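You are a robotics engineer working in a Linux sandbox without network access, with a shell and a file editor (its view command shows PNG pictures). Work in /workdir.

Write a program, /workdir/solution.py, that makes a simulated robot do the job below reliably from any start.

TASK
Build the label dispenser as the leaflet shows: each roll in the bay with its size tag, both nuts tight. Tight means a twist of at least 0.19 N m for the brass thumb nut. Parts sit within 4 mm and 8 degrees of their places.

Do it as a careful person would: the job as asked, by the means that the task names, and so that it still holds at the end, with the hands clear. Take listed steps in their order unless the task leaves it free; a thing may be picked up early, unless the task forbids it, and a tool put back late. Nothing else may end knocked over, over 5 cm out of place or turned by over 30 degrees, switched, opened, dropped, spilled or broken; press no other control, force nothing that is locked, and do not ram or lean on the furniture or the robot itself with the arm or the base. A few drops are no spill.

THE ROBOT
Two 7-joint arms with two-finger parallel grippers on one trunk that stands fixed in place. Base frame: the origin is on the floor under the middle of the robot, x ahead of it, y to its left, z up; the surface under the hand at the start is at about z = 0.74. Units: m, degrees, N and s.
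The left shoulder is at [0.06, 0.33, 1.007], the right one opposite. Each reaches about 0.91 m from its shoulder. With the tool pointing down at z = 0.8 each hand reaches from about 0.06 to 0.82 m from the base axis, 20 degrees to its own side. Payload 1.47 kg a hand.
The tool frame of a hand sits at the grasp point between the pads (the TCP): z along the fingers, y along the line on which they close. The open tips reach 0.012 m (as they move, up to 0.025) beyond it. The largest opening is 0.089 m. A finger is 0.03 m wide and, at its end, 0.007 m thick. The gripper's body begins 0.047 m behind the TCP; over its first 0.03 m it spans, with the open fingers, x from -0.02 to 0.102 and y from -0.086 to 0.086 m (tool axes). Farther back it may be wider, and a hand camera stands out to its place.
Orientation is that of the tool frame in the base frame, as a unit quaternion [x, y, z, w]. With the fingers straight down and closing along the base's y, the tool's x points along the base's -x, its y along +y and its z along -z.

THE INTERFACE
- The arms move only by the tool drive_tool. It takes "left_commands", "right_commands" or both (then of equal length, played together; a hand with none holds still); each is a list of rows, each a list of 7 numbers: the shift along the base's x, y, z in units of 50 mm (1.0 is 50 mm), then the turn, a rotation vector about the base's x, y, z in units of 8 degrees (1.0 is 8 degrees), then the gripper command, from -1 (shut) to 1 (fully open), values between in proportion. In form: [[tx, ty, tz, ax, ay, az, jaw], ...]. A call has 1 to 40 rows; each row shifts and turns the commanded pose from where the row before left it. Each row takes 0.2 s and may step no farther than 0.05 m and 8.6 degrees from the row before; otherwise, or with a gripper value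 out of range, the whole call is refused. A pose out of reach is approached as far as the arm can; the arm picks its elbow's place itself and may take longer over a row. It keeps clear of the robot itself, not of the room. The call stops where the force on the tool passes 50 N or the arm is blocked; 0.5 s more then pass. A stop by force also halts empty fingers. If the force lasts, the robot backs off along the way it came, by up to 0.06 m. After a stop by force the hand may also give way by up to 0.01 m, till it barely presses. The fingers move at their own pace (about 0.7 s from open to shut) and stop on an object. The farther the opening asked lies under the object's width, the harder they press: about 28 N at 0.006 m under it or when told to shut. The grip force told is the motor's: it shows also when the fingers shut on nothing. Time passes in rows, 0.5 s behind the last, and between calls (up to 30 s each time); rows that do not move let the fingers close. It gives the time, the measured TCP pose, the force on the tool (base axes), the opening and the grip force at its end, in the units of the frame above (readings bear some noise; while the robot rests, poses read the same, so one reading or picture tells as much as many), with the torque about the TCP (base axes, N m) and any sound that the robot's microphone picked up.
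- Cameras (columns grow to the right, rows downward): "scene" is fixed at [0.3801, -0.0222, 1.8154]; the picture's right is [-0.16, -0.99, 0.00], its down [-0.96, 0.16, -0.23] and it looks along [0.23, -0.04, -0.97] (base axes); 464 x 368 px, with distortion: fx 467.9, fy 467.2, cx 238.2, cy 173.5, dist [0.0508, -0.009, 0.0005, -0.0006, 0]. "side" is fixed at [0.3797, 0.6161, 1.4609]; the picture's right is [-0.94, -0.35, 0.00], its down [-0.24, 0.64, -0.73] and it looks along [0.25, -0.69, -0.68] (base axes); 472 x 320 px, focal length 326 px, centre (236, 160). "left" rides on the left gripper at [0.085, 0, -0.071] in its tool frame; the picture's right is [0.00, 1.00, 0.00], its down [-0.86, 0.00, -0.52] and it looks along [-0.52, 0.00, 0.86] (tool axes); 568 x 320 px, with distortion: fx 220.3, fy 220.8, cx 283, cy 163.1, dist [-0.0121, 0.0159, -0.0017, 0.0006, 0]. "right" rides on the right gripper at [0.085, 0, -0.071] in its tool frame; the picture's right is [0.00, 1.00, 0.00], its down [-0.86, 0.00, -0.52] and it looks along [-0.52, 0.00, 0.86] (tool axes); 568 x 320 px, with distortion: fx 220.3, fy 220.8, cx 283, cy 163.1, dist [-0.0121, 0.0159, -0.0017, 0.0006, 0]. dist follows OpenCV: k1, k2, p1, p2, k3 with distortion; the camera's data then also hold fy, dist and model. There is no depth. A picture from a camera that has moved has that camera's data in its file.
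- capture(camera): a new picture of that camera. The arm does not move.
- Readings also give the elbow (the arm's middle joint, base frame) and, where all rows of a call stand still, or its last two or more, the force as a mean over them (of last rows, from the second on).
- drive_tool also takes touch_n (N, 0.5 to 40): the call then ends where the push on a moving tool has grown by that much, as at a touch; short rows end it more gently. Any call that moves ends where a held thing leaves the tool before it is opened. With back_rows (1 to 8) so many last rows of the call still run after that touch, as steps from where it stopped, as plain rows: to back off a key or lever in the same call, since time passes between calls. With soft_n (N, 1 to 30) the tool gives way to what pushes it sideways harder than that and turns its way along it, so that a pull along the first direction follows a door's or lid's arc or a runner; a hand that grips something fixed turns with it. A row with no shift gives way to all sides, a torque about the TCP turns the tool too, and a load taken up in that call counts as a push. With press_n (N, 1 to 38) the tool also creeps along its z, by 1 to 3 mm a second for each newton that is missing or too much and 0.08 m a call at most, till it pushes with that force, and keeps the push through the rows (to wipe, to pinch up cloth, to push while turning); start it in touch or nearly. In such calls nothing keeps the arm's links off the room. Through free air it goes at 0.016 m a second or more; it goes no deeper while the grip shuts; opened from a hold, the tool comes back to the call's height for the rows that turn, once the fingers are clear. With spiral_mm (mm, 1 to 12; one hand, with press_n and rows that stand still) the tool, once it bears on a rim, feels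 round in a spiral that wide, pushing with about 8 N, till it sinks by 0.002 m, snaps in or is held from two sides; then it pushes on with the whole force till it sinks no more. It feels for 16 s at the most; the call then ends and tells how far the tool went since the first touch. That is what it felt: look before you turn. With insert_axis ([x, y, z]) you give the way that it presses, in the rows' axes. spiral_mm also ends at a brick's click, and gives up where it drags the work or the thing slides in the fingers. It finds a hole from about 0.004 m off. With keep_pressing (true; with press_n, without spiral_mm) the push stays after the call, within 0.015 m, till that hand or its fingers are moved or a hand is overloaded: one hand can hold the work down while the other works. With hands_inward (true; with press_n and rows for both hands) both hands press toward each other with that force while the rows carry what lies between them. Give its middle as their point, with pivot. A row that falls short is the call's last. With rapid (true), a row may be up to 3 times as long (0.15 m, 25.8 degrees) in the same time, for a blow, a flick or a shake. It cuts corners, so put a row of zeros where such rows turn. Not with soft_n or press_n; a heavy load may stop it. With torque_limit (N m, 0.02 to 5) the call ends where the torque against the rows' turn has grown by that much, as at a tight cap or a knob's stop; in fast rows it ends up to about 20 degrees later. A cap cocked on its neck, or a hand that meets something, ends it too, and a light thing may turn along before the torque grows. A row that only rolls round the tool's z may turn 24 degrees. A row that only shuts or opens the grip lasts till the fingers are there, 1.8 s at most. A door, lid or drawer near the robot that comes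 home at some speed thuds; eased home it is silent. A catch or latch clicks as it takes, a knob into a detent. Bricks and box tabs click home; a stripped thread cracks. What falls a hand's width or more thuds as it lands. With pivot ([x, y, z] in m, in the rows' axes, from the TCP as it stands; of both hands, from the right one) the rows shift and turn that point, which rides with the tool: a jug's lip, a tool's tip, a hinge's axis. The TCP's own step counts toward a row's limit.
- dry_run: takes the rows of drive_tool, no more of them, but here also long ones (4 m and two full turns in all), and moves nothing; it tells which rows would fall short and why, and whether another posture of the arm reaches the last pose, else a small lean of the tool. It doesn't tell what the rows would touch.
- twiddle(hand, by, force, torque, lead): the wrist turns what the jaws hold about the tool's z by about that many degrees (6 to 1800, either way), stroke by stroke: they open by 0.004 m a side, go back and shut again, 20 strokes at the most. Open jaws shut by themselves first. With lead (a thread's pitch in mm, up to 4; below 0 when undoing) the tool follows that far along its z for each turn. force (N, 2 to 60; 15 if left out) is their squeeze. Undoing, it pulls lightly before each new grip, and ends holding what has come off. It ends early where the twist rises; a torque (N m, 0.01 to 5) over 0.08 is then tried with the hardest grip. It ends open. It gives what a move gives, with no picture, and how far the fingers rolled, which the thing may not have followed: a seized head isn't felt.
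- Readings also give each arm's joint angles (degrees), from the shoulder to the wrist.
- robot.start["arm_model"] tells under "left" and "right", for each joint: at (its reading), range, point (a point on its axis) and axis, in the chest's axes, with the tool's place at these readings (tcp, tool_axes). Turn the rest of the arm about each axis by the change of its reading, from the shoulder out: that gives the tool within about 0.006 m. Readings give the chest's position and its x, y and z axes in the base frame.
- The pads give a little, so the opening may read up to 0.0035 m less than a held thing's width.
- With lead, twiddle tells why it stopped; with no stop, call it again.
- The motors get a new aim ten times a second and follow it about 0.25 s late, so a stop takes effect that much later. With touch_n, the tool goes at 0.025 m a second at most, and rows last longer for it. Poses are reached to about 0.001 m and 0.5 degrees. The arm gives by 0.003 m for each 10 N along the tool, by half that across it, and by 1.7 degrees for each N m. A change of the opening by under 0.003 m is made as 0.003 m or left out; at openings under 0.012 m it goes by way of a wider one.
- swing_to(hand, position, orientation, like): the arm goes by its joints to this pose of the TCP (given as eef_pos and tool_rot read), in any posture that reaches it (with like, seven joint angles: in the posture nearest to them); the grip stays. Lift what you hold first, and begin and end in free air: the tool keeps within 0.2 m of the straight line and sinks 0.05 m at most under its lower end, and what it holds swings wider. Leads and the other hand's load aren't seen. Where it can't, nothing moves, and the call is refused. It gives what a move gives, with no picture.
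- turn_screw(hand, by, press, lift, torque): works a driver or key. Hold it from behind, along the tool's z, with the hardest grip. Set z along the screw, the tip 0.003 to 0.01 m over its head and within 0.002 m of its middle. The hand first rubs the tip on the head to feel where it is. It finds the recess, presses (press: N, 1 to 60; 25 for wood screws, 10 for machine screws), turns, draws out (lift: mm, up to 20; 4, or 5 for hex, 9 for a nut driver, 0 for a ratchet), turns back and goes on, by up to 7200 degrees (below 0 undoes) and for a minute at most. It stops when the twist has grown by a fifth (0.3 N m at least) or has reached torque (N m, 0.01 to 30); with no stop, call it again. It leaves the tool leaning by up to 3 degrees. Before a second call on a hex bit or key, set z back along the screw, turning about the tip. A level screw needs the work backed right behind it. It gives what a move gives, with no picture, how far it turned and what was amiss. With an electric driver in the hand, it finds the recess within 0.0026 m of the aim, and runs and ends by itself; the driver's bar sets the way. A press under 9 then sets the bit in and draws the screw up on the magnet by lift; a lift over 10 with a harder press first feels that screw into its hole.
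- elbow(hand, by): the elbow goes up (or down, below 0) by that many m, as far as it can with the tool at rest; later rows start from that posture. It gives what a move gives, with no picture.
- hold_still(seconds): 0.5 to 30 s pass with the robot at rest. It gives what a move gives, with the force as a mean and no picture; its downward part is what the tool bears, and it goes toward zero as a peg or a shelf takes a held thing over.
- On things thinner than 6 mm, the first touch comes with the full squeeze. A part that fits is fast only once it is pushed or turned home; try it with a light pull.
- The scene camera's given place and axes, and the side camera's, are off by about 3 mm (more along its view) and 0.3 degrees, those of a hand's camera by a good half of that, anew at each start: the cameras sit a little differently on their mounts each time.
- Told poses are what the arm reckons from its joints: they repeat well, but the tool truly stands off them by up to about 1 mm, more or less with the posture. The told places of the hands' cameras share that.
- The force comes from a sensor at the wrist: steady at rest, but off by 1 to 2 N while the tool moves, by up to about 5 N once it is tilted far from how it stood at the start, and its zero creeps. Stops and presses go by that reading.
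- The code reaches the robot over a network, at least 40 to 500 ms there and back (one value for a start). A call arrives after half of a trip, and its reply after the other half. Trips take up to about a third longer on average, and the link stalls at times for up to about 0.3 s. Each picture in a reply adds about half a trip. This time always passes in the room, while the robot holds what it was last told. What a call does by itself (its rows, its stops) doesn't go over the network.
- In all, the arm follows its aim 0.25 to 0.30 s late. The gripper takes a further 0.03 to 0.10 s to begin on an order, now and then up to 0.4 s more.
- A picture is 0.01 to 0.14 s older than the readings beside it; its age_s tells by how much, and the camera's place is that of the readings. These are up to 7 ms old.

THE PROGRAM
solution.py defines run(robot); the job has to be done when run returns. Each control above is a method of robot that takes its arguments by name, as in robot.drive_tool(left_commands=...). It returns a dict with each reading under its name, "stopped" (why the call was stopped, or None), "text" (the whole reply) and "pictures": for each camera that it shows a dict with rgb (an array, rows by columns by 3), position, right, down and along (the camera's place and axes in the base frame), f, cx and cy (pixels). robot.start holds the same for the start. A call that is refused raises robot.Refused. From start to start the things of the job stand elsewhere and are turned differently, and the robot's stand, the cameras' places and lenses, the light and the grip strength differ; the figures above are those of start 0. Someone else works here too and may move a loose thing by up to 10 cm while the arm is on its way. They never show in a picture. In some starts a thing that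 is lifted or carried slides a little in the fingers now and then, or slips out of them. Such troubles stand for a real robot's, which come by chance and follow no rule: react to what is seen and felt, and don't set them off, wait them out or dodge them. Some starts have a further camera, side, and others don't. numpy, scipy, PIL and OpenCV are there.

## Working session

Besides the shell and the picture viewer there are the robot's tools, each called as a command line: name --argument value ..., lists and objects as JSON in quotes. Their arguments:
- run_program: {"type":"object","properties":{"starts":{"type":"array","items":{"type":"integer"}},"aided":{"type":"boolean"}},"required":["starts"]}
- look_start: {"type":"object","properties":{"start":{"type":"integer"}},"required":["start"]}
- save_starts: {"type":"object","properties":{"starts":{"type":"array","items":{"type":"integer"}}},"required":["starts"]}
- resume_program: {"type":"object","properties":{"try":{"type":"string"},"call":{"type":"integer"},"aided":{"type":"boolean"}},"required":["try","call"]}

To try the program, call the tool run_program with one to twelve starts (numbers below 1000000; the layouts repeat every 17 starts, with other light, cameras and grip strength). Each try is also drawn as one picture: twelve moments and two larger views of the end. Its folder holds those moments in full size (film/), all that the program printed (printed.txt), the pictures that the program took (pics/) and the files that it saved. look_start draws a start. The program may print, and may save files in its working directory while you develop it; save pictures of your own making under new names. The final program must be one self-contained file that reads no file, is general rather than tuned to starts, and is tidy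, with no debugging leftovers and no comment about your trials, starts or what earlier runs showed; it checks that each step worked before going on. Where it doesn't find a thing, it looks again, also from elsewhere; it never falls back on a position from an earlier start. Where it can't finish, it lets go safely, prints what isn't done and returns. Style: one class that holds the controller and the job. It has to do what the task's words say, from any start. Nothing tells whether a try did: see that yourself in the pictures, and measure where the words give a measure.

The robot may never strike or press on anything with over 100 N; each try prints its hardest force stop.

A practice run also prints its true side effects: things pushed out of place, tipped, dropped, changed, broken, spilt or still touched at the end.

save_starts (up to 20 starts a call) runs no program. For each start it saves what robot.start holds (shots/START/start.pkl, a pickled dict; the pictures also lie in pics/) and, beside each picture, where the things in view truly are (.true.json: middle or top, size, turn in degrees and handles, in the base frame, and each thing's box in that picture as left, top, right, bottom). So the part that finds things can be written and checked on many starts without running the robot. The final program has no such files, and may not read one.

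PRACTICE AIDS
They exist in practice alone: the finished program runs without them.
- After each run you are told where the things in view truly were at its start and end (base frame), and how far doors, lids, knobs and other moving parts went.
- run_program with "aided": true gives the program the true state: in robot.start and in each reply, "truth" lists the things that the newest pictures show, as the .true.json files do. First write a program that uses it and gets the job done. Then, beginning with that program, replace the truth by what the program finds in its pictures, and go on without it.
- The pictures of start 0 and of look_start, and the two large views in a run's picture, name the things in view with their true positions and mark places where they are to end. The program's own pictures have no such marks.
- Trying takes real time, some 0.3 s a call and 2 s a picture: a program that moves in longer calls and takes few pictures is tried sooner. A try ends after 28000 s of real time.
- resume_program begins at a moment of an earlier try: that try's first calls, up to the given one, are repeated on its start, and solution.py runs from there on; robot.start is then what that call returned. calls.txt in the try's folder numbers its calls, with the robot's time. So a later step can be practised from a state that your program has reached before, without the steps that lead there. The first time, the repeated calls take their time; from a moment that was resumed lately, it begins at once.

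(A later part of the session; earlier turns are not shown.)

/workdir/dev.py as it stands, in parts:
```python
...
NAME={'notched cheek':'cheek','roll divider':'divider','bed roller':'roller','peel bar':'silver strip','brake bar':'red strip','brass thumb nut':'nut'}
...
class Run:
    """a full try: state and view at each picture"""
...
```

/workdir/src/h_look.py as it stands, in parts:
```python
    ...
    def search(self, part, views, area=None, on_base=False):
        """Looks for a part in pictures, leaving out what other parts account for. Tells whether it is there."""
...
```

```bash
cd /workdir && cat src/z_dev.py dev.py dropdata.py mkresume.py ed.py
```

```text
# ---- dev only
import pickle as _pk, time as _tm, traceback as _tb, copy as _cp
_RESUME=None; _shots=[]; _log=open('log.txt','w'); _calls=[0]; _A=[None]; _snaps=[]
np.set_printoptions(suppress=True,precision=1,linewidth=200)
def LOG(*a): print('c%-4d p%-3d t%4.0f cpu%4.0f'%(_calls[0],len(_shots),_A[0].state['time_s'] if _A[0] else 0,_tm.process_time()),*a,file=_log,flush=True)
def _g(A,B):
    e=gap(A,B); return '%s mm %s deg'%(e[:3]*1000,e[3:]/DEG)
def _f(f): return 'e%.2f c%.2f s%.1f'%(f.edges,f.colour,f.seen)
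class _Robot:
    def __init__(s,r): s.r=r; s.start=r.start; s.Refused=r.Refused
    def __getattr__(s,n):
        def f(**k):
            _calls[0]+=1
            try: x=getattr(s.r,n)(**k)
            except s.r.Refused as e: LOG('   REFUSED',n,e,k.get('position'),k.get('like'),'from',k.get('hand') and _A[0].joints(k['hand'])); raise
            if 'truth' in x: _last['truth']=x['truth']
            if x.get('stopped') or n=='twiddle':
                h=k.get('hand') or ('left' if 'left_commands' in k else 'right')
                LOG('     stop',n,h,str(x['stopped'])[:70],'z%.1f'%(x[h+'_eef_pos'][2]*1000-740),'F',np.array(x[h+'_wrist_force']),'T',x[h+'_torque'],'w%.1f'%(x[h+'_opening']*1000))
                if n=='twiddle': LOG('        ',[l for l in x['text'].split('\n') if 'roll' in l or 'turn' in l][:2])
            return x
        return f
_mv=make_view
def make_view(picture,cast=(0,0)):
    v=_mv(picture,cast); v.picture=picture; return v
def _wrap(name,after=None,before=None):
    old=getattr(Assembler,name)
    def f(self,*a,**k):
        b=before(self,*a,**k) if before else None
        r=old(self,*a,**k)
        if after: after(self,r,b,*a,**k)
        return r
    setattr(Assembler,name,f)
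def _snap(self):
    return dict(base=self.base.pose,table=self.table,mount=dict(self.mount),drift=dict(self.drift),cast=dict(self.cast),lens=self.lens,jaw=dict(self.jaw),parts=[(p.pose,p.hold,p.done) for p in self.parts],held={h:p and [q is p for q in self.parts].index(True) for h,p in self.held.items()},call=_calls[0],misreadings={h:v[-15:] for h,v in self.misreadings.items()})
def _look(self,v,b,camera):
    v.index=len(_shots); pic=dict(v.picture); del v.picture; pic['rgb']=cv2.imencode('.png',np.asarray(pic['rgb'],np.uint8))[1]
    _shots.append(dict(pic,truth=_last.get('truth'),cam=camera,cast=self.cast[camera],snap=_snap(self),tools={h:self.tool(h) for h in HANDS},joints={h:self.joints(h) for h in HANDS},openings={h:self.opening(h) for h in HANDS}))
_wrap('look',_look)
_wrap('calibrate',lambda s,r,b,*a: LOG('base',s.base.pose[:3,3]*1000,'%.2f'%(gap(np.eye(4),s.base.pose)[5]/DEG),[(s.drift[h]*1000,_g(np.eye(4),s.mount[h])) for h in HANDS]))
_wrap('search',lambda s,r,b,p,v,*a,**k: (not r or len(a)) and LOG('  search',p.kind.name,r,r and p.pose[:3,3]*1000))
_wrap('survey',lambda s,r,b: LOG('survey done',len(s.lying())))
def _place(s,p):
    LOG('=====',[q is p for q in s.parts].index(True),p.kind.name); _snaps.append(dict(_snap(s),wood=s.wood.copy(),bare=s.bare.copy()))
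_wrap('place',None,_place)
_wrap('fit_closely',lambda s,r,b,p,v: LOG('  locate',p.kind.name,_f(r),r.pose[:3,3]*1000,'axis',r.pose[:3,2]*10,'moved %.1f'%(outline_gap(p.kind,r.pose,p.pose)*1000)))
_wrap('next_move',lambda s,m,b,p: LOG('  plan',m.part.kind.name,m.hand,'%.1f'%m.cost,'tilt %d/%d'%tuple(angle((T@m.grip)[:3,2],-Z) for T in(m.start,m.goal)),m.openings[0],m.openings[1],'ASIDE %s'%(m.goal[:3,3]*1000) if m.aside else ''))
_last={}
_j=judge
def judge(*a):
    _last['fit']=_j(*a); return _last['fit']
_wrap('pick',lambda s,r,b,m,v: LOG('  picked w%.1f'%s.opening(m.hand),'hover',_f(_last['fit']),_g(b,m.start)),lambda s,m,v: m.start)
_wrap('watch',lambda s,r,b,h: len(r)<2 and LOG('  NO WATCHER'))
_wrap('measure_hold',lambda s,r,b,h,c: LOG('  hold %.1f'%(r*1000),_g(b,s.held[h].pose)),lambda s,h,c: s.held[h].pose)
_wrap('lower',lambda s,r,b,h,*a: r>.001 and LOG('   lower short %.1f'%(r*1000),'F',np.array(s.state[h+'_wrist_force'])))
_wrap('sits',lambda s,r,b,p,v,T: LOG('  sits',r,_f(_last['fit']),_g(nearest_twin(p.kind,T,p.pose),p.pose)))
_wrap('recover',None,lambda s: LOG('  SETBACK',_tb.format_exc().strip().split('\n')[-1],'|',_f(_last['fit']) if _last else ''))
_DROP=[lambda part: False]; _rng=np.random.default_rng()
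_swing=Assembler.swing
def swing(self,hand,target,joints):
    p=self.held[hand]
    if p and _DROP[0](p):
        j0=self.joints(hand); f=_rng.uniform(.1,.85); j=[j0+(joints-j0)*k for k in (f,min(f+.25,1))]; T=forward(self.arms[hand],np.array(j))[0]
        _swing(self,hand,T[0],j[0]); self.drive(hand,T[1],opening=min(p.kind.grips.width+16,89),wait=0,step=.03); self.drive(hand,wait=3)
        LOG('  INJECTED DROP',p.kind.name,'f%.2f'%f,p.pose[:3,3]*1000); raise Setback('injected drop')
    return _swing(self,hand,target,joints)
Assembler.swing=swing
def run(robot):
    r=_Robot(robot); t0=_tm.time()
    if _RESUME:
        import base64,zlib
        r.start,n=_pk.loads(zlib.decompress(base64.b64decode(_RESUME)))
    a=_A[0]=Assembler(r)
    if _RESUME:
        a.base.pose,a.table,a.mount,a.drift,a.cast,a.jaw,a.wood,a.bare=(n[k] for k in 'base table mount drift cast jaw wood bare'.split())
        if a.wood.shape[0]>225: a.wood,a.bare=(np.ascontiguousarray(w[25:250,20:395]) for w in (a.wood,a.bare))
        a.misreadings=n.get('misreadings',a.misreadings)
        for p,x in zip(a.parts,n['parts']): p.pose,p.hold,p.done=x
        a.held={h:None if k is None else a.parts[k] for h,k in n['held'].items()}
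        a.map_table([]); a.survey=lambda: None; _calls[0]=n['call']
        a.note(r.hold_still(seconds=.5))
    try:
        try: _dev(a)
        except Exception: LOG(_tb.format_exc()); print('CRASH')
    finally:
        LOG('end wall %.0f'%(_tm.time()-t0))
        _pk.dump({k:v for k,v in r.start.items()},open('start.pkl','wb')); _pk.dump(_shots,open('shots.pkl','wb')); _pk.dump(_snaps+[dict(_snap(a),wood=a.wood,bare=a.bare)],open('snaps.pkl','wb'))
def _dev(a): a.work()
import pickle,glob,sys
open('/tmp/all.py','w').write(''.join(open(_f).read() for _f in sorted(glob.glob('/workdir/src/[a-y]_*.py')))); exec(compile(open('/tmp/all.py').read(),'/tmp/all.py','exec'))
np.set_printoptions(suppress=True,precision=2,linewidth=200)
def load(run):
    V=[]
    for d in pickle.load(open(run+'/shots.pkl','rb')):
        v=make_view(d,d.get('cast',(0,0))); v.rgb=d['rgb']; v.d=d; v.name=d.get('name',''); v.hand=d['cam'] if d['cam'] in('left','right') else None; V.append(v)
    return V
def draw(v,items,s=3,crop=None,others=(),flip=True,gain=1.,col=None):
    im=np.clip(v.rgb*gain,0,255).astype(np.uint8)[:,:,::-1]
    im=cv2.resize(np.ascontiguousarray(im),None,fx=s,fy=s,interpolation=cv2.INTER_CUBIC); allp=[]
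    for k,(m,T) in enumerate(items):
        p,t=visible_edges(v,m,T,others)
        if not len(p): continue
        uv=project(v,apply(inverse(v.pose)@T,p)); allp.append(uv)
        for u in (uv+.5)*s-.5: cv2.circle(im,(int(u[0]*16),int(u[1]*16)),14,col or [(0,255,0),(255,0,255),(0,255,255),(255,255,0)][k%4],-1,cv2.LINE_AA,4)
    if crop is not None:
        if isinstance(crop,tuple) and len(crop)==3:
            c=project(v,apply(inverse(v.pose),crop[0])); w,h=crop[1:]
            x0=int(np.clip(c[0]-w/2,0,v.size[0]-w)); y0=int(np.clip(c[1]-h/2,0,v.size[1]-h)); crop=(x0,y0,x0+w,y0+h)
        im=im[int(crop[1]*s):int(crop[3]*s),int(crop[0]*s):int(crop[2]*s)]
    return np.ascontiguousarray(im[::-1,::-1]) if flip and v.hand else im
def tile(ims,c,out='v/a.png'):
    H=max(i.shape[0] for i in ims);W=max(i.shape[1] for i in ims)
    ims=[cv2.copyMakeBorder(i,0,H-i.shape[0],0,W-i.shape[1],0) for i in ims]
    while len(ims)%c: ims.append(ims[0]*0)
    cv2.imwrite(out,np.vstack([np.hstack(ims[i:i+c]) for i in range(0,len(ims),c)]))
def rect(v,o,a,b,ra,rb,s=6,gain=1.,g=10):
    """plane rectification: o origin (m), axes a (right), b (up), ranges in mm, s px/mm, with grid ticks"""
    A,B=np.meshgrid(np.arange(ra[0],ra[1],1/s),np.arange(rb[1],rb[0],-1/s))
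    P=np.array(o)+(A[...,None]*a+B[...,None]*b)*MM
    uv=project(v,apply(inverse(v.pose),P)).astype(np.float32)
    im=np.clip(cv2.remap(v.rgb,uv,None,cv2.INTER_CUBIC)*gain,0,255).astype(np.uint8)[:,:,::-1].copy()
    for i in range(-(-ra[0]//g)*g,ra[1],g):
        cv2.putText(im,str(i),(int((i-ra[0])*s),10),0,.35,(0,255,0))
        for j in range(-(-rb[0]//g)*g,rb[1],g):
            cv2.drawMarker(im,(int((i-ra[0])*s),int((rb[1]-j)*s)),(0,255,0),0,5)
    for j in range(-(-rb[0]//g)*g,rb[1],g): cv2.putText(im,str(j),(0,int((rb[1]-j)*s)),0,.35,(0,255,0))
    return im
import time
class Replay:
    """feeds saved shots to an Assembler"""
    def __init__(s,run,start=None):
        s.shots=pickle.load(open(run+'/shots.pkl','rb'))
        try: s.start=pickle.load(open(run+'/start.pkl','rb'))
        except FileNotFoundError: s.start=pickle.load(open('shots/%s/start.pkl'%run.split('start')[-1],'rb'))
        s.a=Assembler(s)
    def capture(s,camera): return {'pictures':{camera:s.d}}
    def view(s,i):
        s.d=d=s.shots[i]; a=s.a
        for h in HANDS:
            a.state[h+'_eef_pos']=d['tools'][h][:3,3]; a.state[h+'_tool_rot']=Rotation.from_matrix(d['tools'][h][:3,:3]).as_quat()
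            a.state[h+'_joint angles']=d['joints'][h]; a.state[h+'_opening']=d['openings'][h]*MM
        a.cast[d['cam']]=d['cast']
        v=a.look(d['cam']); v.rgb=d['rgb']; v.hand=d['cam'] if d['cam']!='scene' else None; v.d=d; v.index=i
        return v
LAY={0:(.65,-.1),1:(.6,-.15),2:(.65,-.05),3:(.5,-.05),4:(.6,0),5:(.5,0),6:(.55,0),7:(.6,0),8:(.55,-.1),9:(.65,-.1),10:(.5,0),11:(.6,0),12:(.65,0),13:(.5,0),14:(.55,0),15:(.5,-.1),16:(.6,0)}
def true_base(s): return pose([*LAY[s%17],.74])
import json
NAME={'notched cheek':'cheek','roll divider':'divider','bed roller':'roller','peel bar':'silver strip','brake bar':'red strip','brass thumb nut':'nut'}
for _a,_b in(('small','S'),('medium','M'),('large','L'),('extra large','XL')): NAME[_a+' size roll']=_b+' roll'; NAME[_a+' size tag']=_b+' tag'
def truth(s):
    out=[]
    for f in glob.glob('shots/%d/pics/*.true.json'%(s%17))+glob.glob('shots/%d/pics/*.true.json'%(s%17+17)):
        d=json.load(open(f)); d=d if isinstance(d,list) else d.get('things',d)
        for t in d:
            if t['name'] in NAME and not any(o['name']==t['name'] and np.linalg.norm(np.subtract(o['centre'],t['centre']))<.005 for o in out): out.append(t)
    return out
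def survey_views(run):
    R=Replay(run); st=pickle.load(open(run+'/state.pkl','rb')); a=R.a
    a.mount.update(st['mount']); a.base.pose=st['base']; a.table=st['base'][2,3]
    return a,[R.view(i) for i in range(len(R.shots))]
def tpose(t):
    n=NAME[t['name']]; y=t['yaw']
    R=turn(Z,y+90) if n in('cheek','divider') else turn(Z,y+90)@turn(X,90) if 'roll ' in n+' ' else turn(Z,y+90)@turn(X,90) if n=='roller' else turn(Z,y)
    return n,pose(t['centre'],R)
class Run:
    """a full try: state and view at each picture"""
    def __init__(s,run):
        if not run.startswith('runs'): run=glob.glob('runs/%s*'%run)[0]
        s.shots=pickle.load(open(run+'/shots.pkl','rb')); s.start=pickle.load(open(run+'/start.pkl','rb')); s.snaps=pickle.load(open(run+'/snaps.pkl','rb'))
        s.n=int(run.split('start')[-1]); s.a=Assembler(s); s.final=s.snaps[-1]
    def capture(s,camera): return {'pictures':{camera:s.pic}}
    def at(s,i):
        d=s.shots[i]; a=s.a; n=d['snap']
        for h in HANDS:
            a.state[h+'_eef_pos']=d['tools'][h][:3,3]; a.state[h+'_tool_rot']=Rotation.from_matrix(d['tools'][h][:3,:3]).as_quat()
            a.state[h+'_joint angles']=d['joints'][h]; a.state[h+'_opening']=d['openings'][h]*MM
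        m=n if n["base"] is not None and (i>6 or n["call"]>100) else s.final
        a.base.pose=m['base']; a.table=m['table']; a.mount=dict(m['mount']); a.drift.update(m.get('drift',{})); a.cast=dict(s.final['cast']); a.jaw=dict(n['jaw'])
        for h in HANDS: a.misreadings[h]=[-a.drift[h]]
        for p,x in zip(a.parts,n['parts']): p.pose,p.hold,p.done=x
        a.held={h:None if k is None else a.parts[k] for h,k in n['held'].items()}
        return a
    def view(s,i):
        a=s.at(i); d=s.shots[i]; s.pic=dict(d,rgb=cv2.imdecode(d['rgb'],1))
        v=a.look(d['cam']); v.rgb=s.pic['rgb']; v.hand=d['cam'] if d['cam']!='scene' else None; v.d=d; v.index=i; v.tool=v.told@inverse(a.lens[v.hand]) if v.hand else None
        return v
def G(A,B):
    e=gap(A,B); return '%s mm %s deg'%(e[:3]*1000,e[3:]/DEG)
def F(f): return 'e%.2f c%.2f s%.1f'%(f.edges,f.colour,f.seen)
def _dev(a):
    a.persist(a.survey)
    key=tuple(np.round(a.base.pose[:2,3]/.05).astype(int))
    stage={(10,-1):0,(12,0):2,(11,0):4,(11,-2):0,(13,0):7,(10,-2):4}[key]
    for p in a.parts[:stage]: a.persist(a.place,p); p.done=True
    order=[0,1,4,5,6,11,12,13,14,9,10,15,18,2,7,3,8] if stage else [0,1,4,5,11,12,2,13,3,7,9,16,8,17]
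    for k in order:
        p=a.parts[k]
        if p.done: continue
        try:
            v=a.close_views(p); fit=a.fit_closely(p,v)
            if not convincing(fit): continue
            p.pose=fit.pose; m=a.plan(p,p.pose,a.release_pose(p))
            if not m: continue
            a.pick(m,v); _DROP[0]=lambda p: True
            a.travel(m.hand,shifted(m.goal,.04*Z)@m.grip,down=False)
        except Setback:
            held=p.hold is not None
            _DROP[0]=lambda p: False; a.recover()
            if not held: continue
            first=len(_shots)
            try:
                c=np.r_[p.pose[:2,3],a.table+.02]; v=a.close_views(p); p.pose=None
                a.scan([(c,(.16,.16))],.27,3,v)
            except Setback: pass
            LOG('CASE',k,first,len(_shots),c*1000); p.pose=None
"""usage: mkresume.py RUN (part index | pNN picture index) [extra dev file]; builds solution.py for resume_program"""
import sys,pickle,base64,zlib,glob,subprocess,re,numpy as np
run=glob.glob('runs/%s*'%sys.argv[1])[0]; w=sys.argv[2]
start=pickle.load(open(run+'/start.pkl','rb')); snaps=pickle.load(open(run+'/snaps.pkl','rb'))
for p in start['pictures'].values(): p['rgb']=None
if w[0]=='p':
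    d=pickle.load(open(run+'/shots.pkl','rb'))[int(w[1:])]; snap=dict(snaps[-1],**d['snap']); snap['call']=d['snap']['call']
else:
    snap=[s for s in snaps if [x[2] for x in s['parts']].count(True)==int(w)][0]
refused=sum(1 for l in open(run+'/log.txt') if 'REFUSED' in l and int(l.split()[0][1:])<=snap['call'])
subprocess.run('./build.sh')
blob=base64.b64encode(zlib.compress(pickle.dumps((start,snap)))).decode()
with open('solution.py','a') as f:
    f.write('\n_RESUME=%r\n'%blob)
    if len(sys.argv)>3: f.write(open(sys.argv[3]).read())
print(run,'call',snap['call']-refused)
def sub(f,a,b):
    f='/workdir/src/'+f if '/' not in f else f
    s=open(f).read(); assert s.count(a)==1,(f,a,s.count(a)); open(f,'w').write(s.replace(a,b))
def between(f,a,b,new):
    f='/workdir/src/'+f
    s=open(f).read(); i=s.index(a); j=s.index(b,i) if b else len(s); open(f,'w').write(s[:i]+new+s[j:])
```

```bash
cd /workdir && export OMP_NUM_THREADS=1 OPENBLAS_NUM_THREADS=1 && cat > t48.py <<'E'
from dev import *
import re
for run in sorted(glob.glob('runs/020_*/')):
    R=Run(run.rstrip('/'))
    print(run, R.final['base'][:3,3]*1000)
    for l in open(run+'log.txt'):
        m=re.search(r'CASE (\d+) (\d+) (\d+)',l)
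        if m:
            k,i,j=map(int,m.groups()); name=R.a.parts[k].kind.name
            c=np.array(l.split('[')[1].split(']')[0].split(),float)
            tr=[t for d in R.shots[i:j] for t in (d['truth'] or []) if NAME.get(t['name'])==name]
            tr=sorted(tr,key=lambda t:np.linalg.norm(np.array(t['centre'][:2])*1000-c[:2]))
            print('  ',k,name,i,j,c[:2],{a:b for a,b in tr[0].items() if a not in('name','box')} if tr else None)
E
python t48.py
```

```text
runs/020_start122/ [500.67 -50.08 740.24]
   0 cheek 20 25 [534.4  84.2] {'centre': [0.533, -0.021, 0.757], 'size': [0.004, 0.11, 0.054], 'yaw': -90.0, 'tilt': 75, 'foot_top_z': [0.748, 0.766]}
   1 cheek 28 33 [ 469.8 -240.8] {'centre': [0.432, -0.267, 0.775], 'size': [0.004, 0.11, 0.054], 'yaw': -90.0, 'tilt': 0, 'foot_top_z': [0.748, 0.802]}
   4 divider 36 41 [545.4 -33. ] {'centre': [0.552, -0.119, 0.758], 'size': [0.004, 0.11, 0.054], 'yaw': 4.0, 'tilt': 90, 'foot_top_z': [0.748, 0.768]}
   5 divider 44 49 [540.5 -73.3] {'centre': [0.552, -0.119, 0.758], 'size': [0.004, 0.11, 0.054], 'yaw': 4.0, 'tilt': 90, 'foot_top_z': [0.748, 0.768]}
   11 XL tag 52 57 [466.8  31.9] {'centre': [0.455, 0.142, 0.764], 'size': [0.03, 0.003, 0.032], 'yaw': -90.0, 'tilt': 0, 'foot_top_z': [0.748, 0.78]}
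   12 L tag 60 65 [421.   17.4] {'centre': [0.414, 0.057, 0.769], 'size': [0.03, 0.003, 0.032], 'yaw': -92.0, 'tilt': 28, 'foot_top_z': [0.748, 0.79]}
   2 roller 68 73 [ 556.8 -190.2] {'centre': [0.516, -0.26, 0.762], 'size': [0.286, 0.016, 0.016], 'yaw': 28.0, 'tilt': 116, 'foot_top_z': [0.741, 0.784]}
   13 M tag 76 81 [448.1 146.2] {'centre': [0.435, 0.238, 0.764], 'size': [0.03, 0.003, 0.032], 'yaw': -90.0, 'tilt': 0, 'foot_top_z': [0.748, 0.78]}
   3 roller 84 89 [ 525.2 -289.1] {'centre': [0.516, -0.26, 0.762], 'size': [0.286, 0.016, 0.016], 'yaw': 28.0, 'tilt': 116, 'foot_top_z': [0.741, 0.784]}
   7 silver strip 92 97 [403.8 -45.1] None
   9 nut 100 105 [431.9 112.1] None
   16 L roll 108 113 [531.8  42.9] {'centre': [0.616, 0.134, 0.784], 'size': [0.058, 0.072, 0.072], 'yaw': -77.0, 'tilt': 157, 'foot_top_z': [0.737, 0.831]}
   8 red strip 116 121 [424.3 -47.9] None
   17 M roll 124 129 [533.1 -17.1] {'centre': [0.523, 0.071, 0.786], 'size': [0.058, 0.076, 0.076], 'yaw': -98.0, 'tilt': 56, 'foot_top_z': [0.734, 0.839]}
runs/020_start123/ [599.41   0.96 740.41]
   4 divider 34 39 [640.6  27. ] {'centre': [0.646, -0.046, 0.775], 'size': [0.004, 0.11, 0.054], 'yaw': -89.0, 'tilt': 0, 'foot_top_z': [0.748, 0.802]}
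   5 divider 42 47 [631.9   1.4] {'centre': [0.646, -0.046, 0.775], 'size': [0.004, 0.11, 0.054], 'yaw': -89.0, 'tilt': 0, 'foot_top_z': [0.748, 0.802]}
   6 divider 50 55 [ 634.7 -121.1] {'centre': [0.628, -0.154, 0.762], 'size': [0.004, 0.11, 0.054], 'yaw': -90.0, 'tilt': 41, 'foot_top_z': [0.74, 0.783]}
   11 XL tag 58 63 [556.6  65.6] {'centre': [0.55, 0.181, 0.764], 'size': [0.03, 0.003, 0.032], 'yaw': -89.0, 'tilt': 0, 'foot_top_z': [0.748, 0.78]}
   12 L tag 66 71 [514.  -31.5] {'centre': [0.498, -0.106, 0.752], 'size': [0.03, 0.003, 0.032], 'yaw': 106.0, 'tilt': 120, 'foot_top_z': [0.74, 0.763]}
   13 M tag 74 79 [514.  36.] {'centre': [0.551, 0.09, 0.749], 'size': [0.03, 0.003, 0.032], 'yaw': 26.0, 'tilt': 90, 'foot_top_z': [0.748, 0.751]}
   14 S tag 82 87 [508.1 179.9] {'centre': [0.498, 0.22, 0.764], 'size': [0.03, 0.003, 0.032], 'yaw': -90.0, 'tilt': 1, 'foot_top_z': [0.748, 0.78]}
   10 nut 92 97 [545.6 -95.2] None
   15 XL roll 100 105 [690.1 155.2] {'centre': [1.11, 0.346, 0.774], 'size': [0.058, 0.068, 0.068], 'yaw': 99.0, 'tilt': 0, 'foot_top_z': [0.74, 0.808]}
   18 S roll 108 113 [610.8 256.7] {'centre': [0.572, 0.309, 0.78], 'size': [0.058, 0.064, 0.064], 'yaw': -88.0, 'tilt': 35, 'foot_top_z': [0.736, 0.824]}
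   2 roller 116 121 [668.2 -86.9] {'centre': [0.663, -0.198, 0.769], 'size': [0.286, 0.016, 0.016], 'yaw': 51.0, 'tilt': 36, 'foot_top_z': [0.758, 0.78]}
   7 silver strip 124 129 [458.2  -5.8] None
   3 roller 132 137 [608.2   0.6] {'centre': [0.625, -0.089, 0.809], 'size': [0.286, 0.016, 0.016], 'yaw': 69.0, 'tilt': 49, 'foot_top_z': [0.792, 0.825]}
   8 red strip 140 145 [538.8   0.4] None
runs/020_start125/ [550.74  -0.29 739.84]
   4 divider 54 59 [605.6 -73.1] {'centre': [0.62, -0.138, 0.783], 'size': [0.004, 0.11, 0.054], 'yaw': -89.0, 'tilt': 18, 'foot_top_z': [0.74, 0.825]}
   5 divider 62 67 [ 603.3 -103.2] {'centre': [0.625, -0.147, 0.75], 'size': [0.004, 0.11, 0.054], 'yaw': 136.0, 'tilt': 90, 'foot_top_z': [0.748, 0.752]}
   6 divider 70 75 [ 590.7 -117.3] {'centre': [0.574, -0.081, 0.78], 'size': [0.004, 0.11, 0.054], 'yaw': -99.0, 'tilt': 90, 'foot_top_z': [0.778, 0.782]}
   11 XL tag 78 83 [475.6 -78.9] {'centre': [0.517, 0.046, 0.749], 'size': [0.03, 0.003, 0.032], 'yaw': -94.0, 'tilt': 90, 'foot_top_z': [0.748, 0.751]}
   12 L tag 86 91 [464.6 -34. ] {'centre': [0.473, 0.025, 0.764], 'size': [0.03, 0.003, 0.032], 'yaw': -90.0, 'tilt': 0, 'foot_top_z': [0.748, 0.78]}
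   13 M tag 94 99 [491.7 155.5] {'centre': [0.471, 0.236, 0.749], 'size': [0.03, 0.003, 0.032], 'yaw': -101.0, 'tilt': 90, 'foot_top_z': [0.748, 0.751]}
   14 S tag 102 107 [464.3 141.5] {'centre': [0.48, 0.183, 0.749], 'size': [0.03, 0.003, 0.032], 'yaw': -107.0, 'tilt': 90, 'foot_top_z': [0.748, 0.751]}
   9 nut 110 115 [435.  249.1] None
   10 nut 118 123 [ 494.5 -140.4] None
   15 XL roll 126 131 [646.2  60.9] {'centre': [0.659, 0.178, 0.782], 'size': [0.058, 0.068, 0.068], 'yaw': -89.0, 'tilt': 0, 'foot_top_z': [0.748, 0.816]}
   18 S roll 134 139 [583.7 100.3] {'centre': [0.582, 0.169, 0.777], 'size': [0.058, 0.064, 0.064], 'yaw': 89.0, 'tilt': 90, 'foot_top_z': [0.748, 0.806]}
   7 silver strip 142 147 [426.1   6.8] None
   8 red strip 150 155 [452.3   3.3] None
runs/020_start127/ [ 550.19 -100.2   739.84]
   0 cheek 30 35 [ 572.1 -151.7] {'centre': [0.547, -0.25, 0.775], 'size': [0.004, 0.11, 0.054], 'yaw': -88.0, 'tilt': 0, 'foot_top_z': [0.748, 0.802]}
   1 cheek 38 43 [ 571.9 -241.3] {'centre': [0.545, -0.241, 0.773], 'size': [0.004, 0.11, 0.054], 'yaw': -81.0, 'tilt': 24, 'foot_top_z': [0.748, 0.799]}
   4 divider 46 51 [582.2 -32.9] {'centre': [0.595, -0.095, 0.788], 'size': [0.004, 0.11, 0.054], 'yaw': -90.0, 'tilt': 0, 'foot_top_z': [0.761, 0.815]}
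   5 divider 54 59 [ 597.8 -188.7] {'centre': [0.61, -0.249, 0.766], 'size': [0.004, 0.11, 0.054], 'yaw': 61.0, 'tilt': 92, 'foot_top_z': [0.759, 0.772]}
   11 XL tag 62 67 [520.8  14.3] {'centre': [0.443, 0.132, 0.749], 'size': [0.03, 0.003, 0.032], 'yaw': -90.0, 'tilt': 90, 'foot_top_z': [0.748, 0.751]}
   12 L tag 70 75 [470.9 -87.1] {'centre': [0.467, -0.093, 0.756], 'size': [0.03, 0.003, 0.032], 'yaw': -12.0, 'tilt': 109, 'foot_top_z': [0.748, 0.764]}
runs/020_start131/ [650.15   0.72 739.89]
   11 XL tag 80 85 [598.7 176.8] {'centre': [0.568, 0.272, 0.764], 'size': [0.03, 0.003, 0.032], 'yaw': -90.0, 'tilt': 0, 'foot_top_z': [0.748, 0.78]}
   12 L tag 88 93 [560.6 120.3] {'centre': [0.547, 0.172, 0.764], 'size': [0.03, 0.003, 0.032], 'yaw': -89.0, 'tilt': 0, 'foot_top_z': [0.748, 0.78]}
   13 M tag 96 101 [564.7  36.1] {'centre': [0.557, 0.072, 0.755], 'size': [0.03, 0.003, 0.032], 'yaw': -22.0, 'tilt': 111, 'foot_top_z': [0.746, 0.764]}
   14 S tag 104 109 [565.1 101.8] {'centre': [0.565, 0.139, 0.764], 'size': [0.03, 0.003, 0.032], 'yaw': -92.0, 'tilt': 0, 'foot_top_z': [0.748, 0.78]}
   9 nut 112 117 [614.3 280.4] None
   10 nut 120 125 [618.2  -7.2] None
   15 XL roll 128 133 [738.2  77. ] {'centre': [0.773, 0.158, 0.78], 'size': [0.058, 0.068, 0.068], 'yaw': -138.0, 'tilt': 61, 'foot_top_z': [0.728, 0.831]}
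   18 S roll 136 141 [683.1 116.2] {'centre': [0.678, 0.17, 0.78], 'size': [0.058, 0.064, 0.064], 'yaw': -89.0, 'tilt': 11, 'foot_top_z': [0.742, 0.817]}
   7 silver strip 144 149 [592.7   0.4] None
   8 red strip 152 157 [592.7   0.9] None
runs/020_start134/ [ 500.19 -100.24  740.07]
   4 divider 48 53 [ 549.9 -110.8] {'centre': [0.571, -0.175, 0.784], 'size': [0.004, 0.11, 0.054], 'yaw': -88.0, 'tilt': 20, 'foot_top_z': [0.74, 0.829]}
   5 divider 56 61 [ 557.1 -248.9] {'centre': [0.543, -0.317, 0.775], 'size': [0.004, 0.11, 0.054], 'yaw': -90.0, 'tilt': 0, 'foot_top_z': [0.748, 0.802]}
   6 divider 64 69 [ 541.4 -199.8] {'centre': [0.545, -0.246, 0.775], 'size': [0.004, 0.11, 0.054], 'yaw': -90.0, 'tilt': 0, 'foot_top_z': [0.748, 0.802]}
   11 XL tag 72 77 [ 445.4 -134.7] {'centre': [0.466, -0.017, 0.764], 'size': [0.03, 0.003, 0.032], 'yaw': -90.0, 'tilt': 0, 'foot_top_z': [0.748, 0.78]}
   12 L tag 80 85 [420.1 -90.1] {'centre': [0.443, -0.104, 0.749], 'size': [0.03, 0.003, 0.032], 'yaw': -89.0, 'tilt': 90, 'foot_top_z': [0.748, 0.751]}
   13 M tag 88 93 [430.7 -19.6] {'centre': [0.426, 0.07, 0.749], 'size': [0.03, 0.003, 0.032], 'yaw': -89.0, 'tilt': 90, 'foot_top_z': [0.748, 0.751]}
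   14 S tag 96 101 [414.6  42.4] {'centre': [0.365, 0.101, 0.754], 'size': [0.03, 0.003, 0.032], 'yaw': -94.0, 'tilt': 107, 'foot_top_z': [0.748, 0.761]}
   15 XL roll 108 113 [590.7 -31.2] {'centre': [0.607, 0.065, 0.782], 'size': [0.058, 0.068, 0.068], 'yaw': 169.0, 'tilt': 21, 'foot_top_z': [0.737, 0.826]}
   18 S roll 116 121 [536.   24.6] {'centre': [0.521, 0.082, 0.78], 'size': [0.058, 0.064, 0.064], 'yaw': -41.0, 'tilt': 22, 'foot_top_z': [0.738, 0.821]}
   7 silver strip 124 129 [ 442.9 -100.4] None
   8 red strip 132 137 [402.8 -95.9] None
```

```bash
cd /workdir && for d in runs/019_*/; do echo "== $d $(tail -1 $d/printed.txt | cut -c1-150)"; grep -B3 -A1 "SETBACK" $d/log.txt | grep -v "^--" | cut -c1-190 | head -24; done | head -170
```

```text
== runs/019_start103/ Not done: cheek, cheek, roller, roller, divider, divider, divider, silver strip, red strip, nut, nut, XL tag, L tag, M tag, S tag, XL roll, L roll, M 
c55   p23  t 132 cpu  55   plan cheek right 0.5 tilt 0/0 16 16 
c63   p24  t 148 cpu  55   picked w4.0 hover e0.94 c0.54 s0.5 [-0.  -0.1 -0. ] mm [-0. -0.  0.] deg
c65   p24  t 150 cpu  56      stop swing_to right stopped (right hand): the held thing left the tool; the commanded pose z160.0 F [ 0.  -0.4 -0.2] T [0.05, 0.01, -0.02] w0.0
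c65   p24  t 152 cpu  56   SETBACK <run_path>.Setback: stopped (right hand): the held thing left the tool; the commanded pose is now the measured one | e0.94 c0.54 s0.5
c66   p24  t 153 cpu  56 ===== 0 cheek
c204  p77  t 431 cpu 119   search cheek False False
c213  p80  t 455 cpu 131   search cheek False False
c245  p92  t 522 cpu 146   search cheek False False
c245  p92  t 522 cpu 146   SETBACK <run_path>.Setback: the cheek is nowhere to be seen | e0.38 c0.01 s8.8
c245  p92  t 522 cpu 146 ===== 0 cheek
c379  p145 t 808 cpu 211   search cheek False False
c385  p148 t 833 cpu 223   search cheek False False
c418  p160 t 904 cpu 236   search cheek False False
c418  p160 t 904 cpu 236   SETBACK <run_path>.Setback: the cheek is nowhere to be seen | e0.14 c0.02 s8.1
c418  p160 t 904 cpu 236 ===== 0 cheek
c543  p213 t1178 cpu 309   search cheek False False
c552  p216 t1206 cpu 322   search cheek False False
c586  p228 t1281 cpu 337   search cheek False False
c586  p228 t1281 cpu 337   SETBACK <run_path>.Setback: the cheek is nowhere to be seen | e0.32 c0.01 s14.3
c586  p228 t1281 cpu 337 ===== 0 cheek
c684  p266 t1485 cpu 374   search cheek False False
c691  p269 t1505 cpu 382   search cheek False False
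c719  p281 t1566 cpu 395   search cheek False False
c719  p281 t1566 cpu 395   SETBACK <run_path>.Setback: the cheek is nowhere to be seen | e0.29 c0.17 s7.5
== runs/019_start105/ The dispenser is built.
c393  p87  t 706 cpu  78      stop twiddle left the twist at the wrist rose to the torque asked for z64.8 F [ 0.1  0.4 -0.2] T [-0.08, 0.03, -0.01] w38.5
c393  p87  t 706 cpu  78          ['fingers rolled: 155.0']
c404  p89  t 751 cpu  78   sits True e0.82 c0.90 s1.1 [-0.7 -0.2  0.3] mm [-1.4 -1.   0. ] deg
c404  p89  t 751 cpu  78   SETBACK <run_path>.Setback: the nut is not tight yet | e0.82 c0.90 s1.1
c412  p89  t 762 cpu  78      stop twiddle left the twist at the wrist rose to the torque asked for z63.4 F [0.  0.2 0.1] T [-0.04, 0.01, -0.01] w39.2
== runs/019_start106/ The dispenser is built.
== runs/019_start108/ The dispenser is built.
c113  p33  t 207 cpu  70   plan roller right 0.5 tilt 0/0 28 28 
c123  p34  t 223 cpu  71   picked w15.6 hover e0.83 c0.70 s2.7 [-0.  -0.8  0.9] mm [0.  0.  0.2] deg
c125  p34  t 228 cpu  71      stop drive_tool right stopped in row 4 (right hand): the held thing left the tool; the comma z152.8 F [-0.3 -0.4 -0.3] T [0.07, -0.04, 0.0] w0.0
c125  p34  t 229 cpu  71   SETBACK <run_path>.Setback: stopped in row 4 (right hand): the held thing left the tool; the commanded pose is now the measured one | e0.83 c0.70 s2.7
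c126  p34  t 231 cpu  71 ===== 2 roller
c274  p63  t 451 cpu  77    lower short 10.8 F [-1.1 -1.8  1.3]
c278  p63  t 458 cpu  77      stop drive_tool right stopped in row 23 (right hand): the force on the tool changed by as mu z71.1 F [-0.4 -0.5  0.3] T [0.04, -0.05, -0.02] w3.9
c278  p63  t 463 cpu  77    lower short 21.1 F [-0.4 -0.5  0.3]
c280  p63  t 467 cpu  77   SETBACK <run_path>.Setback: the divider does not go into its seat | e0.94 c0.47 s0.3
c281  p63  t 469 cpu  77 ===== 4 divider
c363  p73  t 588 cpu  79    lower short 17.7 F [-1.  -1.2  1.7]
c367  p73  t 593 cpu  79      stop drive_tool right stopped in row 24 (right hand): the force on the tool changed by as mu z84.1 F [-0.5 -0.8  0.2] T [0.08, -0.04, 0.0] w3.9
c367  p73  t 599 cpu  79    lower short 19.1 F [-0.5 -0.8  0.2]
c369  p73  t 603 cpu  79   SETBACK <run_path>.Setback: the divider does not go into its seat | e0.70 c0.53 s0.2
c369  p73  t 603 cpu  79 ===== 4 divider
c375  p75  t 609 cpu  80   locate divider e0.51 c0.44 s1.0 [ 579.4 -199.3  794.2] axis [-0.  -0.1 10. ] moved 8.3
c375  p75  t 609 cpu  80   plan divider right 0.4 tilt 0/0 16 16 
c383  p76  t 622 cpu  80   SETBACK <run_path>.Setback: the fingers miss the divider | e0.81 c0.86 s0.4
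c384  p76  t 624 cpu  80 ===== 4 divider
c389  p78  t 630 cpu  81   locate divider e0.58 c0.47 s1.1 [ 579.7 -198.9  794. ] axis [ 0.  -0.2 10. ] moved 1.1
c389  p78  t 630 cpu  81   plan divider right 2.4 tilt 0/0 16 16 
c399  p79  t 645 cpu  81   SETBACK <run_path>.Setback: the fingers miss the divider | e0.70 c0.86 s0.3
c400  p79  t 647 cpu  81 ===== 4 divider
c479  p97  t 764 cpu  85   plan divider right 0.3 tilt 0/0 16 16 
== runs/019_start109/ The dispenser is built.
c515  p116 t1169 cpu  88      stop twiddle right the twist at the wrist rose to the torque asked for z63.9 F [ 0.1 -0.3 -0.8] T [0.01, -0.01, -0.01] w39.6
c515  p116 t1169 cpu  88          ['fingers rolled: 362.0']
c525  p118 t1234 cpu  88   sits True e0.79 c0.80 s1.0 [-0.2 -0.   0.9] mm [ 0.4 -1.7 -0. ] deg
c525  p118 t1234 cpu  88   SETBACK <run_path>.Setback: the nut is not tight yet | e0.79 c0.80 s1.0
c531  p118 t1246 cpu  89      stop twiddle right the twist at the wrist rose to the torque asked for z63.2 F [ 0.4 -0.2 -0.9] T [0.0, 0.03, -0.03] w38.3
c865  p188 t1825 cpu 106    lower short 35.5 F [-0.8  0.3  0.6]
c869  p188 t1829 cpu 106      stop drive_tool left stopped in row 36 (left hand): the force on the tool changed by as muc z51.9 F [-0.4 -0.1  0.3] T [0.0, 0.01, 0.01] w63.5
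c869  p188 t1838 cpu 106    lower short 12.0 F [-0.4 -0.1  0.3]
c871  p188 t1841 cpu 106   SETBACK <run_path>.Setback: the S roll does not go into its seat | e0.75 c0.81 s0.8
c872  p188 t1844 cpu 106 ===== 18 S roll
== runs/019_start110/ The dispenser is built.
c503  p105 t1076 cpu 115      stop twiddle right the twist at the wrist rose to the torque asked for z63.2 F [ 0.  -0.2  0.3] T [0.04, 0.0, 0.0] w38.1
c503  p105 t1076 cpu 115          ['fingers rolled: 226.0']
c513  p107 t1129 cpu 116   sits True e0.74 c0.86 s1.1 [-0.6  1.1  0.2] mm [ 2.2  0.4 -0. ] deg
c513  p107 t1129 cpu 116   SETBACK <run_path>.Setback: the nut is not tight yet | e0.74 c0.86 s1.1
c521  p107 t1140 cpu 116      stop twiddle right the twist at the wrist rose to the torque asked for z62.1 F [0.1 0.  0.2] T [0.03, 0.01, 0.0] w38.1
== runs/019_start111/ The dispenser is built.
c416  p100 t 622 cpu  77    lower short 17.0 F [-0.5 -0.1  1.6]
c422  p100 t 630 cpu  77      stop drive_tool right stopped in row 25 (right hand): the force on the tool changed by as mu z37.7 F [-0.4 -0.4  1.7] T [-0.01, -0.09, 0.03] w18.0
c422  p100 t 635 cpu  77    lower short 11.1 F [-0.4 -0.4  1.7]
c424  p100 t 639 cpu  77   SETBACK <run_path>.Setback: the red strip does not go into its seat | e0.86 c0.99 s0.8
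c424  p100 t 639 cpu  77 ===== 8 red strip
c620  p138 t1263 cpu 108   locate L tag e0.83 c0.85 s1.1 [535.1  99.1 763.7] axis [ 0.1  0.2 10. ] moved 1.1
c620  p138 t1263 cpu 108   plan L tag right 0.5 tilt 0/0 15 15 
c632  p139 t1285 cpu 108      stop drive_tool right stopped in row 7 (right hand): the held thing left the tool; the comma z78.9 F [ 0.4 -0.5  1.3] T [0.07, 0.04, 0.04] w0.0
c632  p139 t1287 cpu 108   SETBACK <run_path>.Setback: stopped in row 7 (right hand): the held thing left the tool; the commanded pose is now the measured one | e0.87 c0.88 s0.6
c634  p139 t1290 cpu 108 ===== 12 L tag
c757  p163 t1494 cpu 116    lower short 13.4 F [-0.1 -0.1  0.6]
c766  p165 t1504 cpu 117   locate XL roll e0.73 c0.50 s1.4 [494.2 167.7 782.1] axis [ 0.  10.   0.2] moved 140.5
c766  p165 t1504 cpu 117   plan XL roll right 0.7 tilt 0/0 80 80 
c772  p166 t1514 cpu 117   SETBACK <run_path>.Setback: the XL roll has been moved | e0.73 c0.96 s0.8
c772  p166 t1514 cpu 117 ===== 15 XL roll
c841  p180 t1630 cpu 122 ===== 17 M roll
c847  p182 t1636 cpu 122   locate M roll e0.72 c0.50 s1.4 [725.3 140.2 786.4] axis [-0.  10.  -0.1] moved 151.1
c847  p182 t1636 cpu 122   plan M roll left 1.5 tilt 0/14 88 88 
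c850  p183 t1640 cpu 123   SETBACK <run_path>.Setback: the M roll has been moved | e0.65 c0.84 s0.8
c851  p183 t1642 cpu 123 ===== 17 M roll
c859  p185 t1652 cpu 123   locate M roll e0.69 c0.50 s1.4 [725.2 140.1 786.3] axis [-0.1 10.  -0.1] moved 0.5
c859  p185 t1652 cpu 123   plan M roll left 1.5 tilt 0/14 88 88 
c863  p186 t1656 cpu 124   SETBACK <run_path>.Setback: the M roll has been moved | e0.67 c0.79 s0.8
c863  p186 t1656 cpu 124 ===== 17 M roll
== runs/019_start112/ 
== runs/019_start113/ Not done: red strip, nut, nut, XL tag, L tag, M tag, S tag, XL roll, L roll, M roll, S roll.
c337  p79  t 490 cpu  76   sits True e0.93 c0.93 s1.2 [0.5 0.5 1.6] mm [ 0.1 -0.3 -0.1] deg
c337  p79  t 490 cpu  76 ===== 8 red strip
c346  p81  t 503 cpu  77   locate red strip e0.80 c0.99 s1.4 [459.5   0.4 757.8] axis [ 0. -0. 10.] moved 1.9
c346  p81  t 503 cpu  77   SETBACK <run_path>.Setback: no hand can get at the red strip | e0.80 c0.99 s1.4
c346  p81  t 503 cpu  77 ===== 8 red strip
c353  p83  t 517 cpu  77   locate red strip e0.74 c0.99 s1.4 [459.5   0.5 758.3] axis [-0.2  0.  10. ] moved 3.5
c353  p83  t 517 cpu  78   SETBACK <run_path>.Setback: no hand can get at the red strip | e0.74 c0.99 s1.4
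c353  p83  t 517 cpu  78 ===== 8 red strip
c357  p85  t 522 cpu  78   locate red strip e0.74 c0.99 s1.4 [459.6   0.5 758.2] axis [-0.3  0.  10. ] moved 2.3
c357  p85  t 522 cpu  78   SETBACK <run_path>.Setback: no hand can get at the red strip | e0.74 c0.99 s1.4
c357  p85  t 522 cpu  78 ===== 8 red strip
c361  p87  t 527 cpu  79   locate red strip e0.74 c0.99 s1.4 [459.6   0.2 758. ] axis [-0.3  0.  10. ] moved 0.5
c361  p87  t 527 cpu  79   SETBACK <run_path>.Setback: no hand can get at the red strip | e0.74 c0.99 s1.4
c361  p87  t 527 cpu  79 ===== 8 red strip
c365  p89  t 532 cpu  79   locate red strip e0.74 c0.99 s1.4 [459.6   0.3 758.1] axis [-0.4  0.  10. ] moved 0.6
c365  p89  t 532 cpu  79   SETBACK <run_path>.Setback: no hand can get at the red strip | e0.74 c0.99 s1.4
c365  p89  t 532 cpu  79 ===== 8 red strip
c369  p91  t 538 cpu  80   locate red strip e0.74 c0.99 s1.4 [459.5   0.2 758.3] axis [-0.4  0.  10. ] moved 0.6
c369  p91  t 538 cpu  80   SETBACK <run_path>.Setback: no hand can get at the red strip | e0.74 c0.99 s1.4
c369  p91  t 538 cpu  80 ===== 8 red strip
c373  p93  t 543 cpu  80   locate red strip e0.75 c0.99 s1.4 [459.6   0.2 757.9] axis [-0.4  0.  10. ] moved 0.7
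c373  p93  t 543 cpu  81   SETBACK <run_path>.Setback: no hand can get at the red strip | e0.75 c0.99 s1.4
c373  p93  t 543 cpu  81 ===== 8 red strip
c377  p95  t 548 cpu  81   locate red strip e0.75 c0.99 s1.4 [459.7   0.1 757.8] axis [-0.3  0.  10. ] moved 1.1
== runs/019_start114/ The dispenser is built.
== runs/019_start116/ The dispenser is built.
c424  p93  t 862 cpu  79      stop twiddle left the twist at the wrist rose to the torque asked for z60.9 F [1.4 0.  0.4] T [0.01, 0.22, 0.0] w38.0
c424  p93  t 862 cpu  79          ['fingers rolled: 10.0']
c427  p93  t 877 cpu  79      stop drive_tool left stopped in row 4 (left hand): the torque grew by the amount asked; the z60.9 F [ 0.7 -1.3  0.7] T [-0.12, 0.18, -0.11] w24.8
c429  p93  t 882 cpu  79   SETBACK <run_path>.Setback: the left hand finds no place to look from | e0.84 c0.73 s1.1
c438  p93  t 901 cpu  79      stop twiddle left the twist at the wrist rose to the torque asked for z61.8 F [1.  0.1 0.3] T [0.0, 0.16, 0.0] w39.2
c493  p102 t1124 cpu  84      stop twiddle right the twist at the wrist rose to the torque asked for z63.3 F [ 0.1  0.1 -0.2] T [0.0, 0.02, 0.02] w38.0
c493  p102 t1124 cpu  84          ['fingers rolled: 231.0']
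c503  p104 t1178 cpu  85   sits True e0.70 c0.83 s1.1 [-0.1 -0.1  0.8] mm [-0.4 -2.5 -0. ] deg
c503  p104 t1178 cpu  85   SETBACK <run_path>.Setback: the nut is not tight yet | e0.70 c0.83 s1.1
c511  p104 t1190 cpu  85      stop twiddle right the twist at the wrist rose to the torque asked for z63.1 F [ 0.4  0.  -0.3] T [0.02, 0.07, 0.01] w39.2
== runs/019_start117/ The dispenser is built.
```

```bash
cd /workdir && ls runs/019_start103 && cat runs/019_start103/printed.txt | tail -20 && sed -n 28,70p runs/019_start103/calls.txt | cut -c1-200
```

```text
calls.txt
film
film.png
log.txt
pics
printed.txt
shots.pkl
snaps.pkl
solution.py
start.pkl
Setback: stopped (right hand): the held thing left the tool; the commanded pose is now the measured one.
Setback: the cheek is nowhere to be seen.
Setback: the cheek is nowhere to be seen.
Setback: the cheek is nowhere to be seen.
Setback: the cheek is nowhere to be seen.
Setback: the cheek is nowhere to be seen.
Setback: no hand can get at the cheek.
Setback: the cheek is nowhere to be seen.
Not done: cheek, cheek, roller, roller, divider, divider, divider, silver strip, red strip, nut, nut, XL tag, L tag, M tag, S tag, XL roll, L roll, M roll, S roll.
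28 57.9 s swing_to
29 58.2 s capture
30 60.7 s swing_to
31 61.0 s capture
32 65.4 s swing_to
33 65.7 s capture
34 67.7 s swing_to
35 68.0 s capture
36 72.7 s swing_to
37 73.0 s capture
38 76.6 s swing_to
39 78.9 s swing_to
40 79.3 s capture
41 81.6 s swing_to
42 83.7 s swing_to
43 84.0 s capture
44 115.9 s swing_to
45 116.2 s capture
46 119.4 s swing_to
47 119.7 s capture
48 121.3 s swing_to
49 121.6 s capture
50 124.4 s swing_to
51 124.7 s capture
52 127.5 s swing_to
53 127.8 s capture
54 132.3 s swing_to
55 132.6 s capture
56 135.5 s swing_to
57 137.4 s drive_tool
58 137.7 s capture
59 139.2 s drive_tool
60 142.7 s drive_tool
61 144.5 s drive_tool
62 145.9 s drive_tool
63 148.2 s drive_tool
64 149.7 s drive_tool
65 151.6 s swing_to
66 153.1 s drive_tool
67 154.6 s swing_to
68 156.2 s drive_tool
69 156.5 s capture
70 158.8 s swing_to
```

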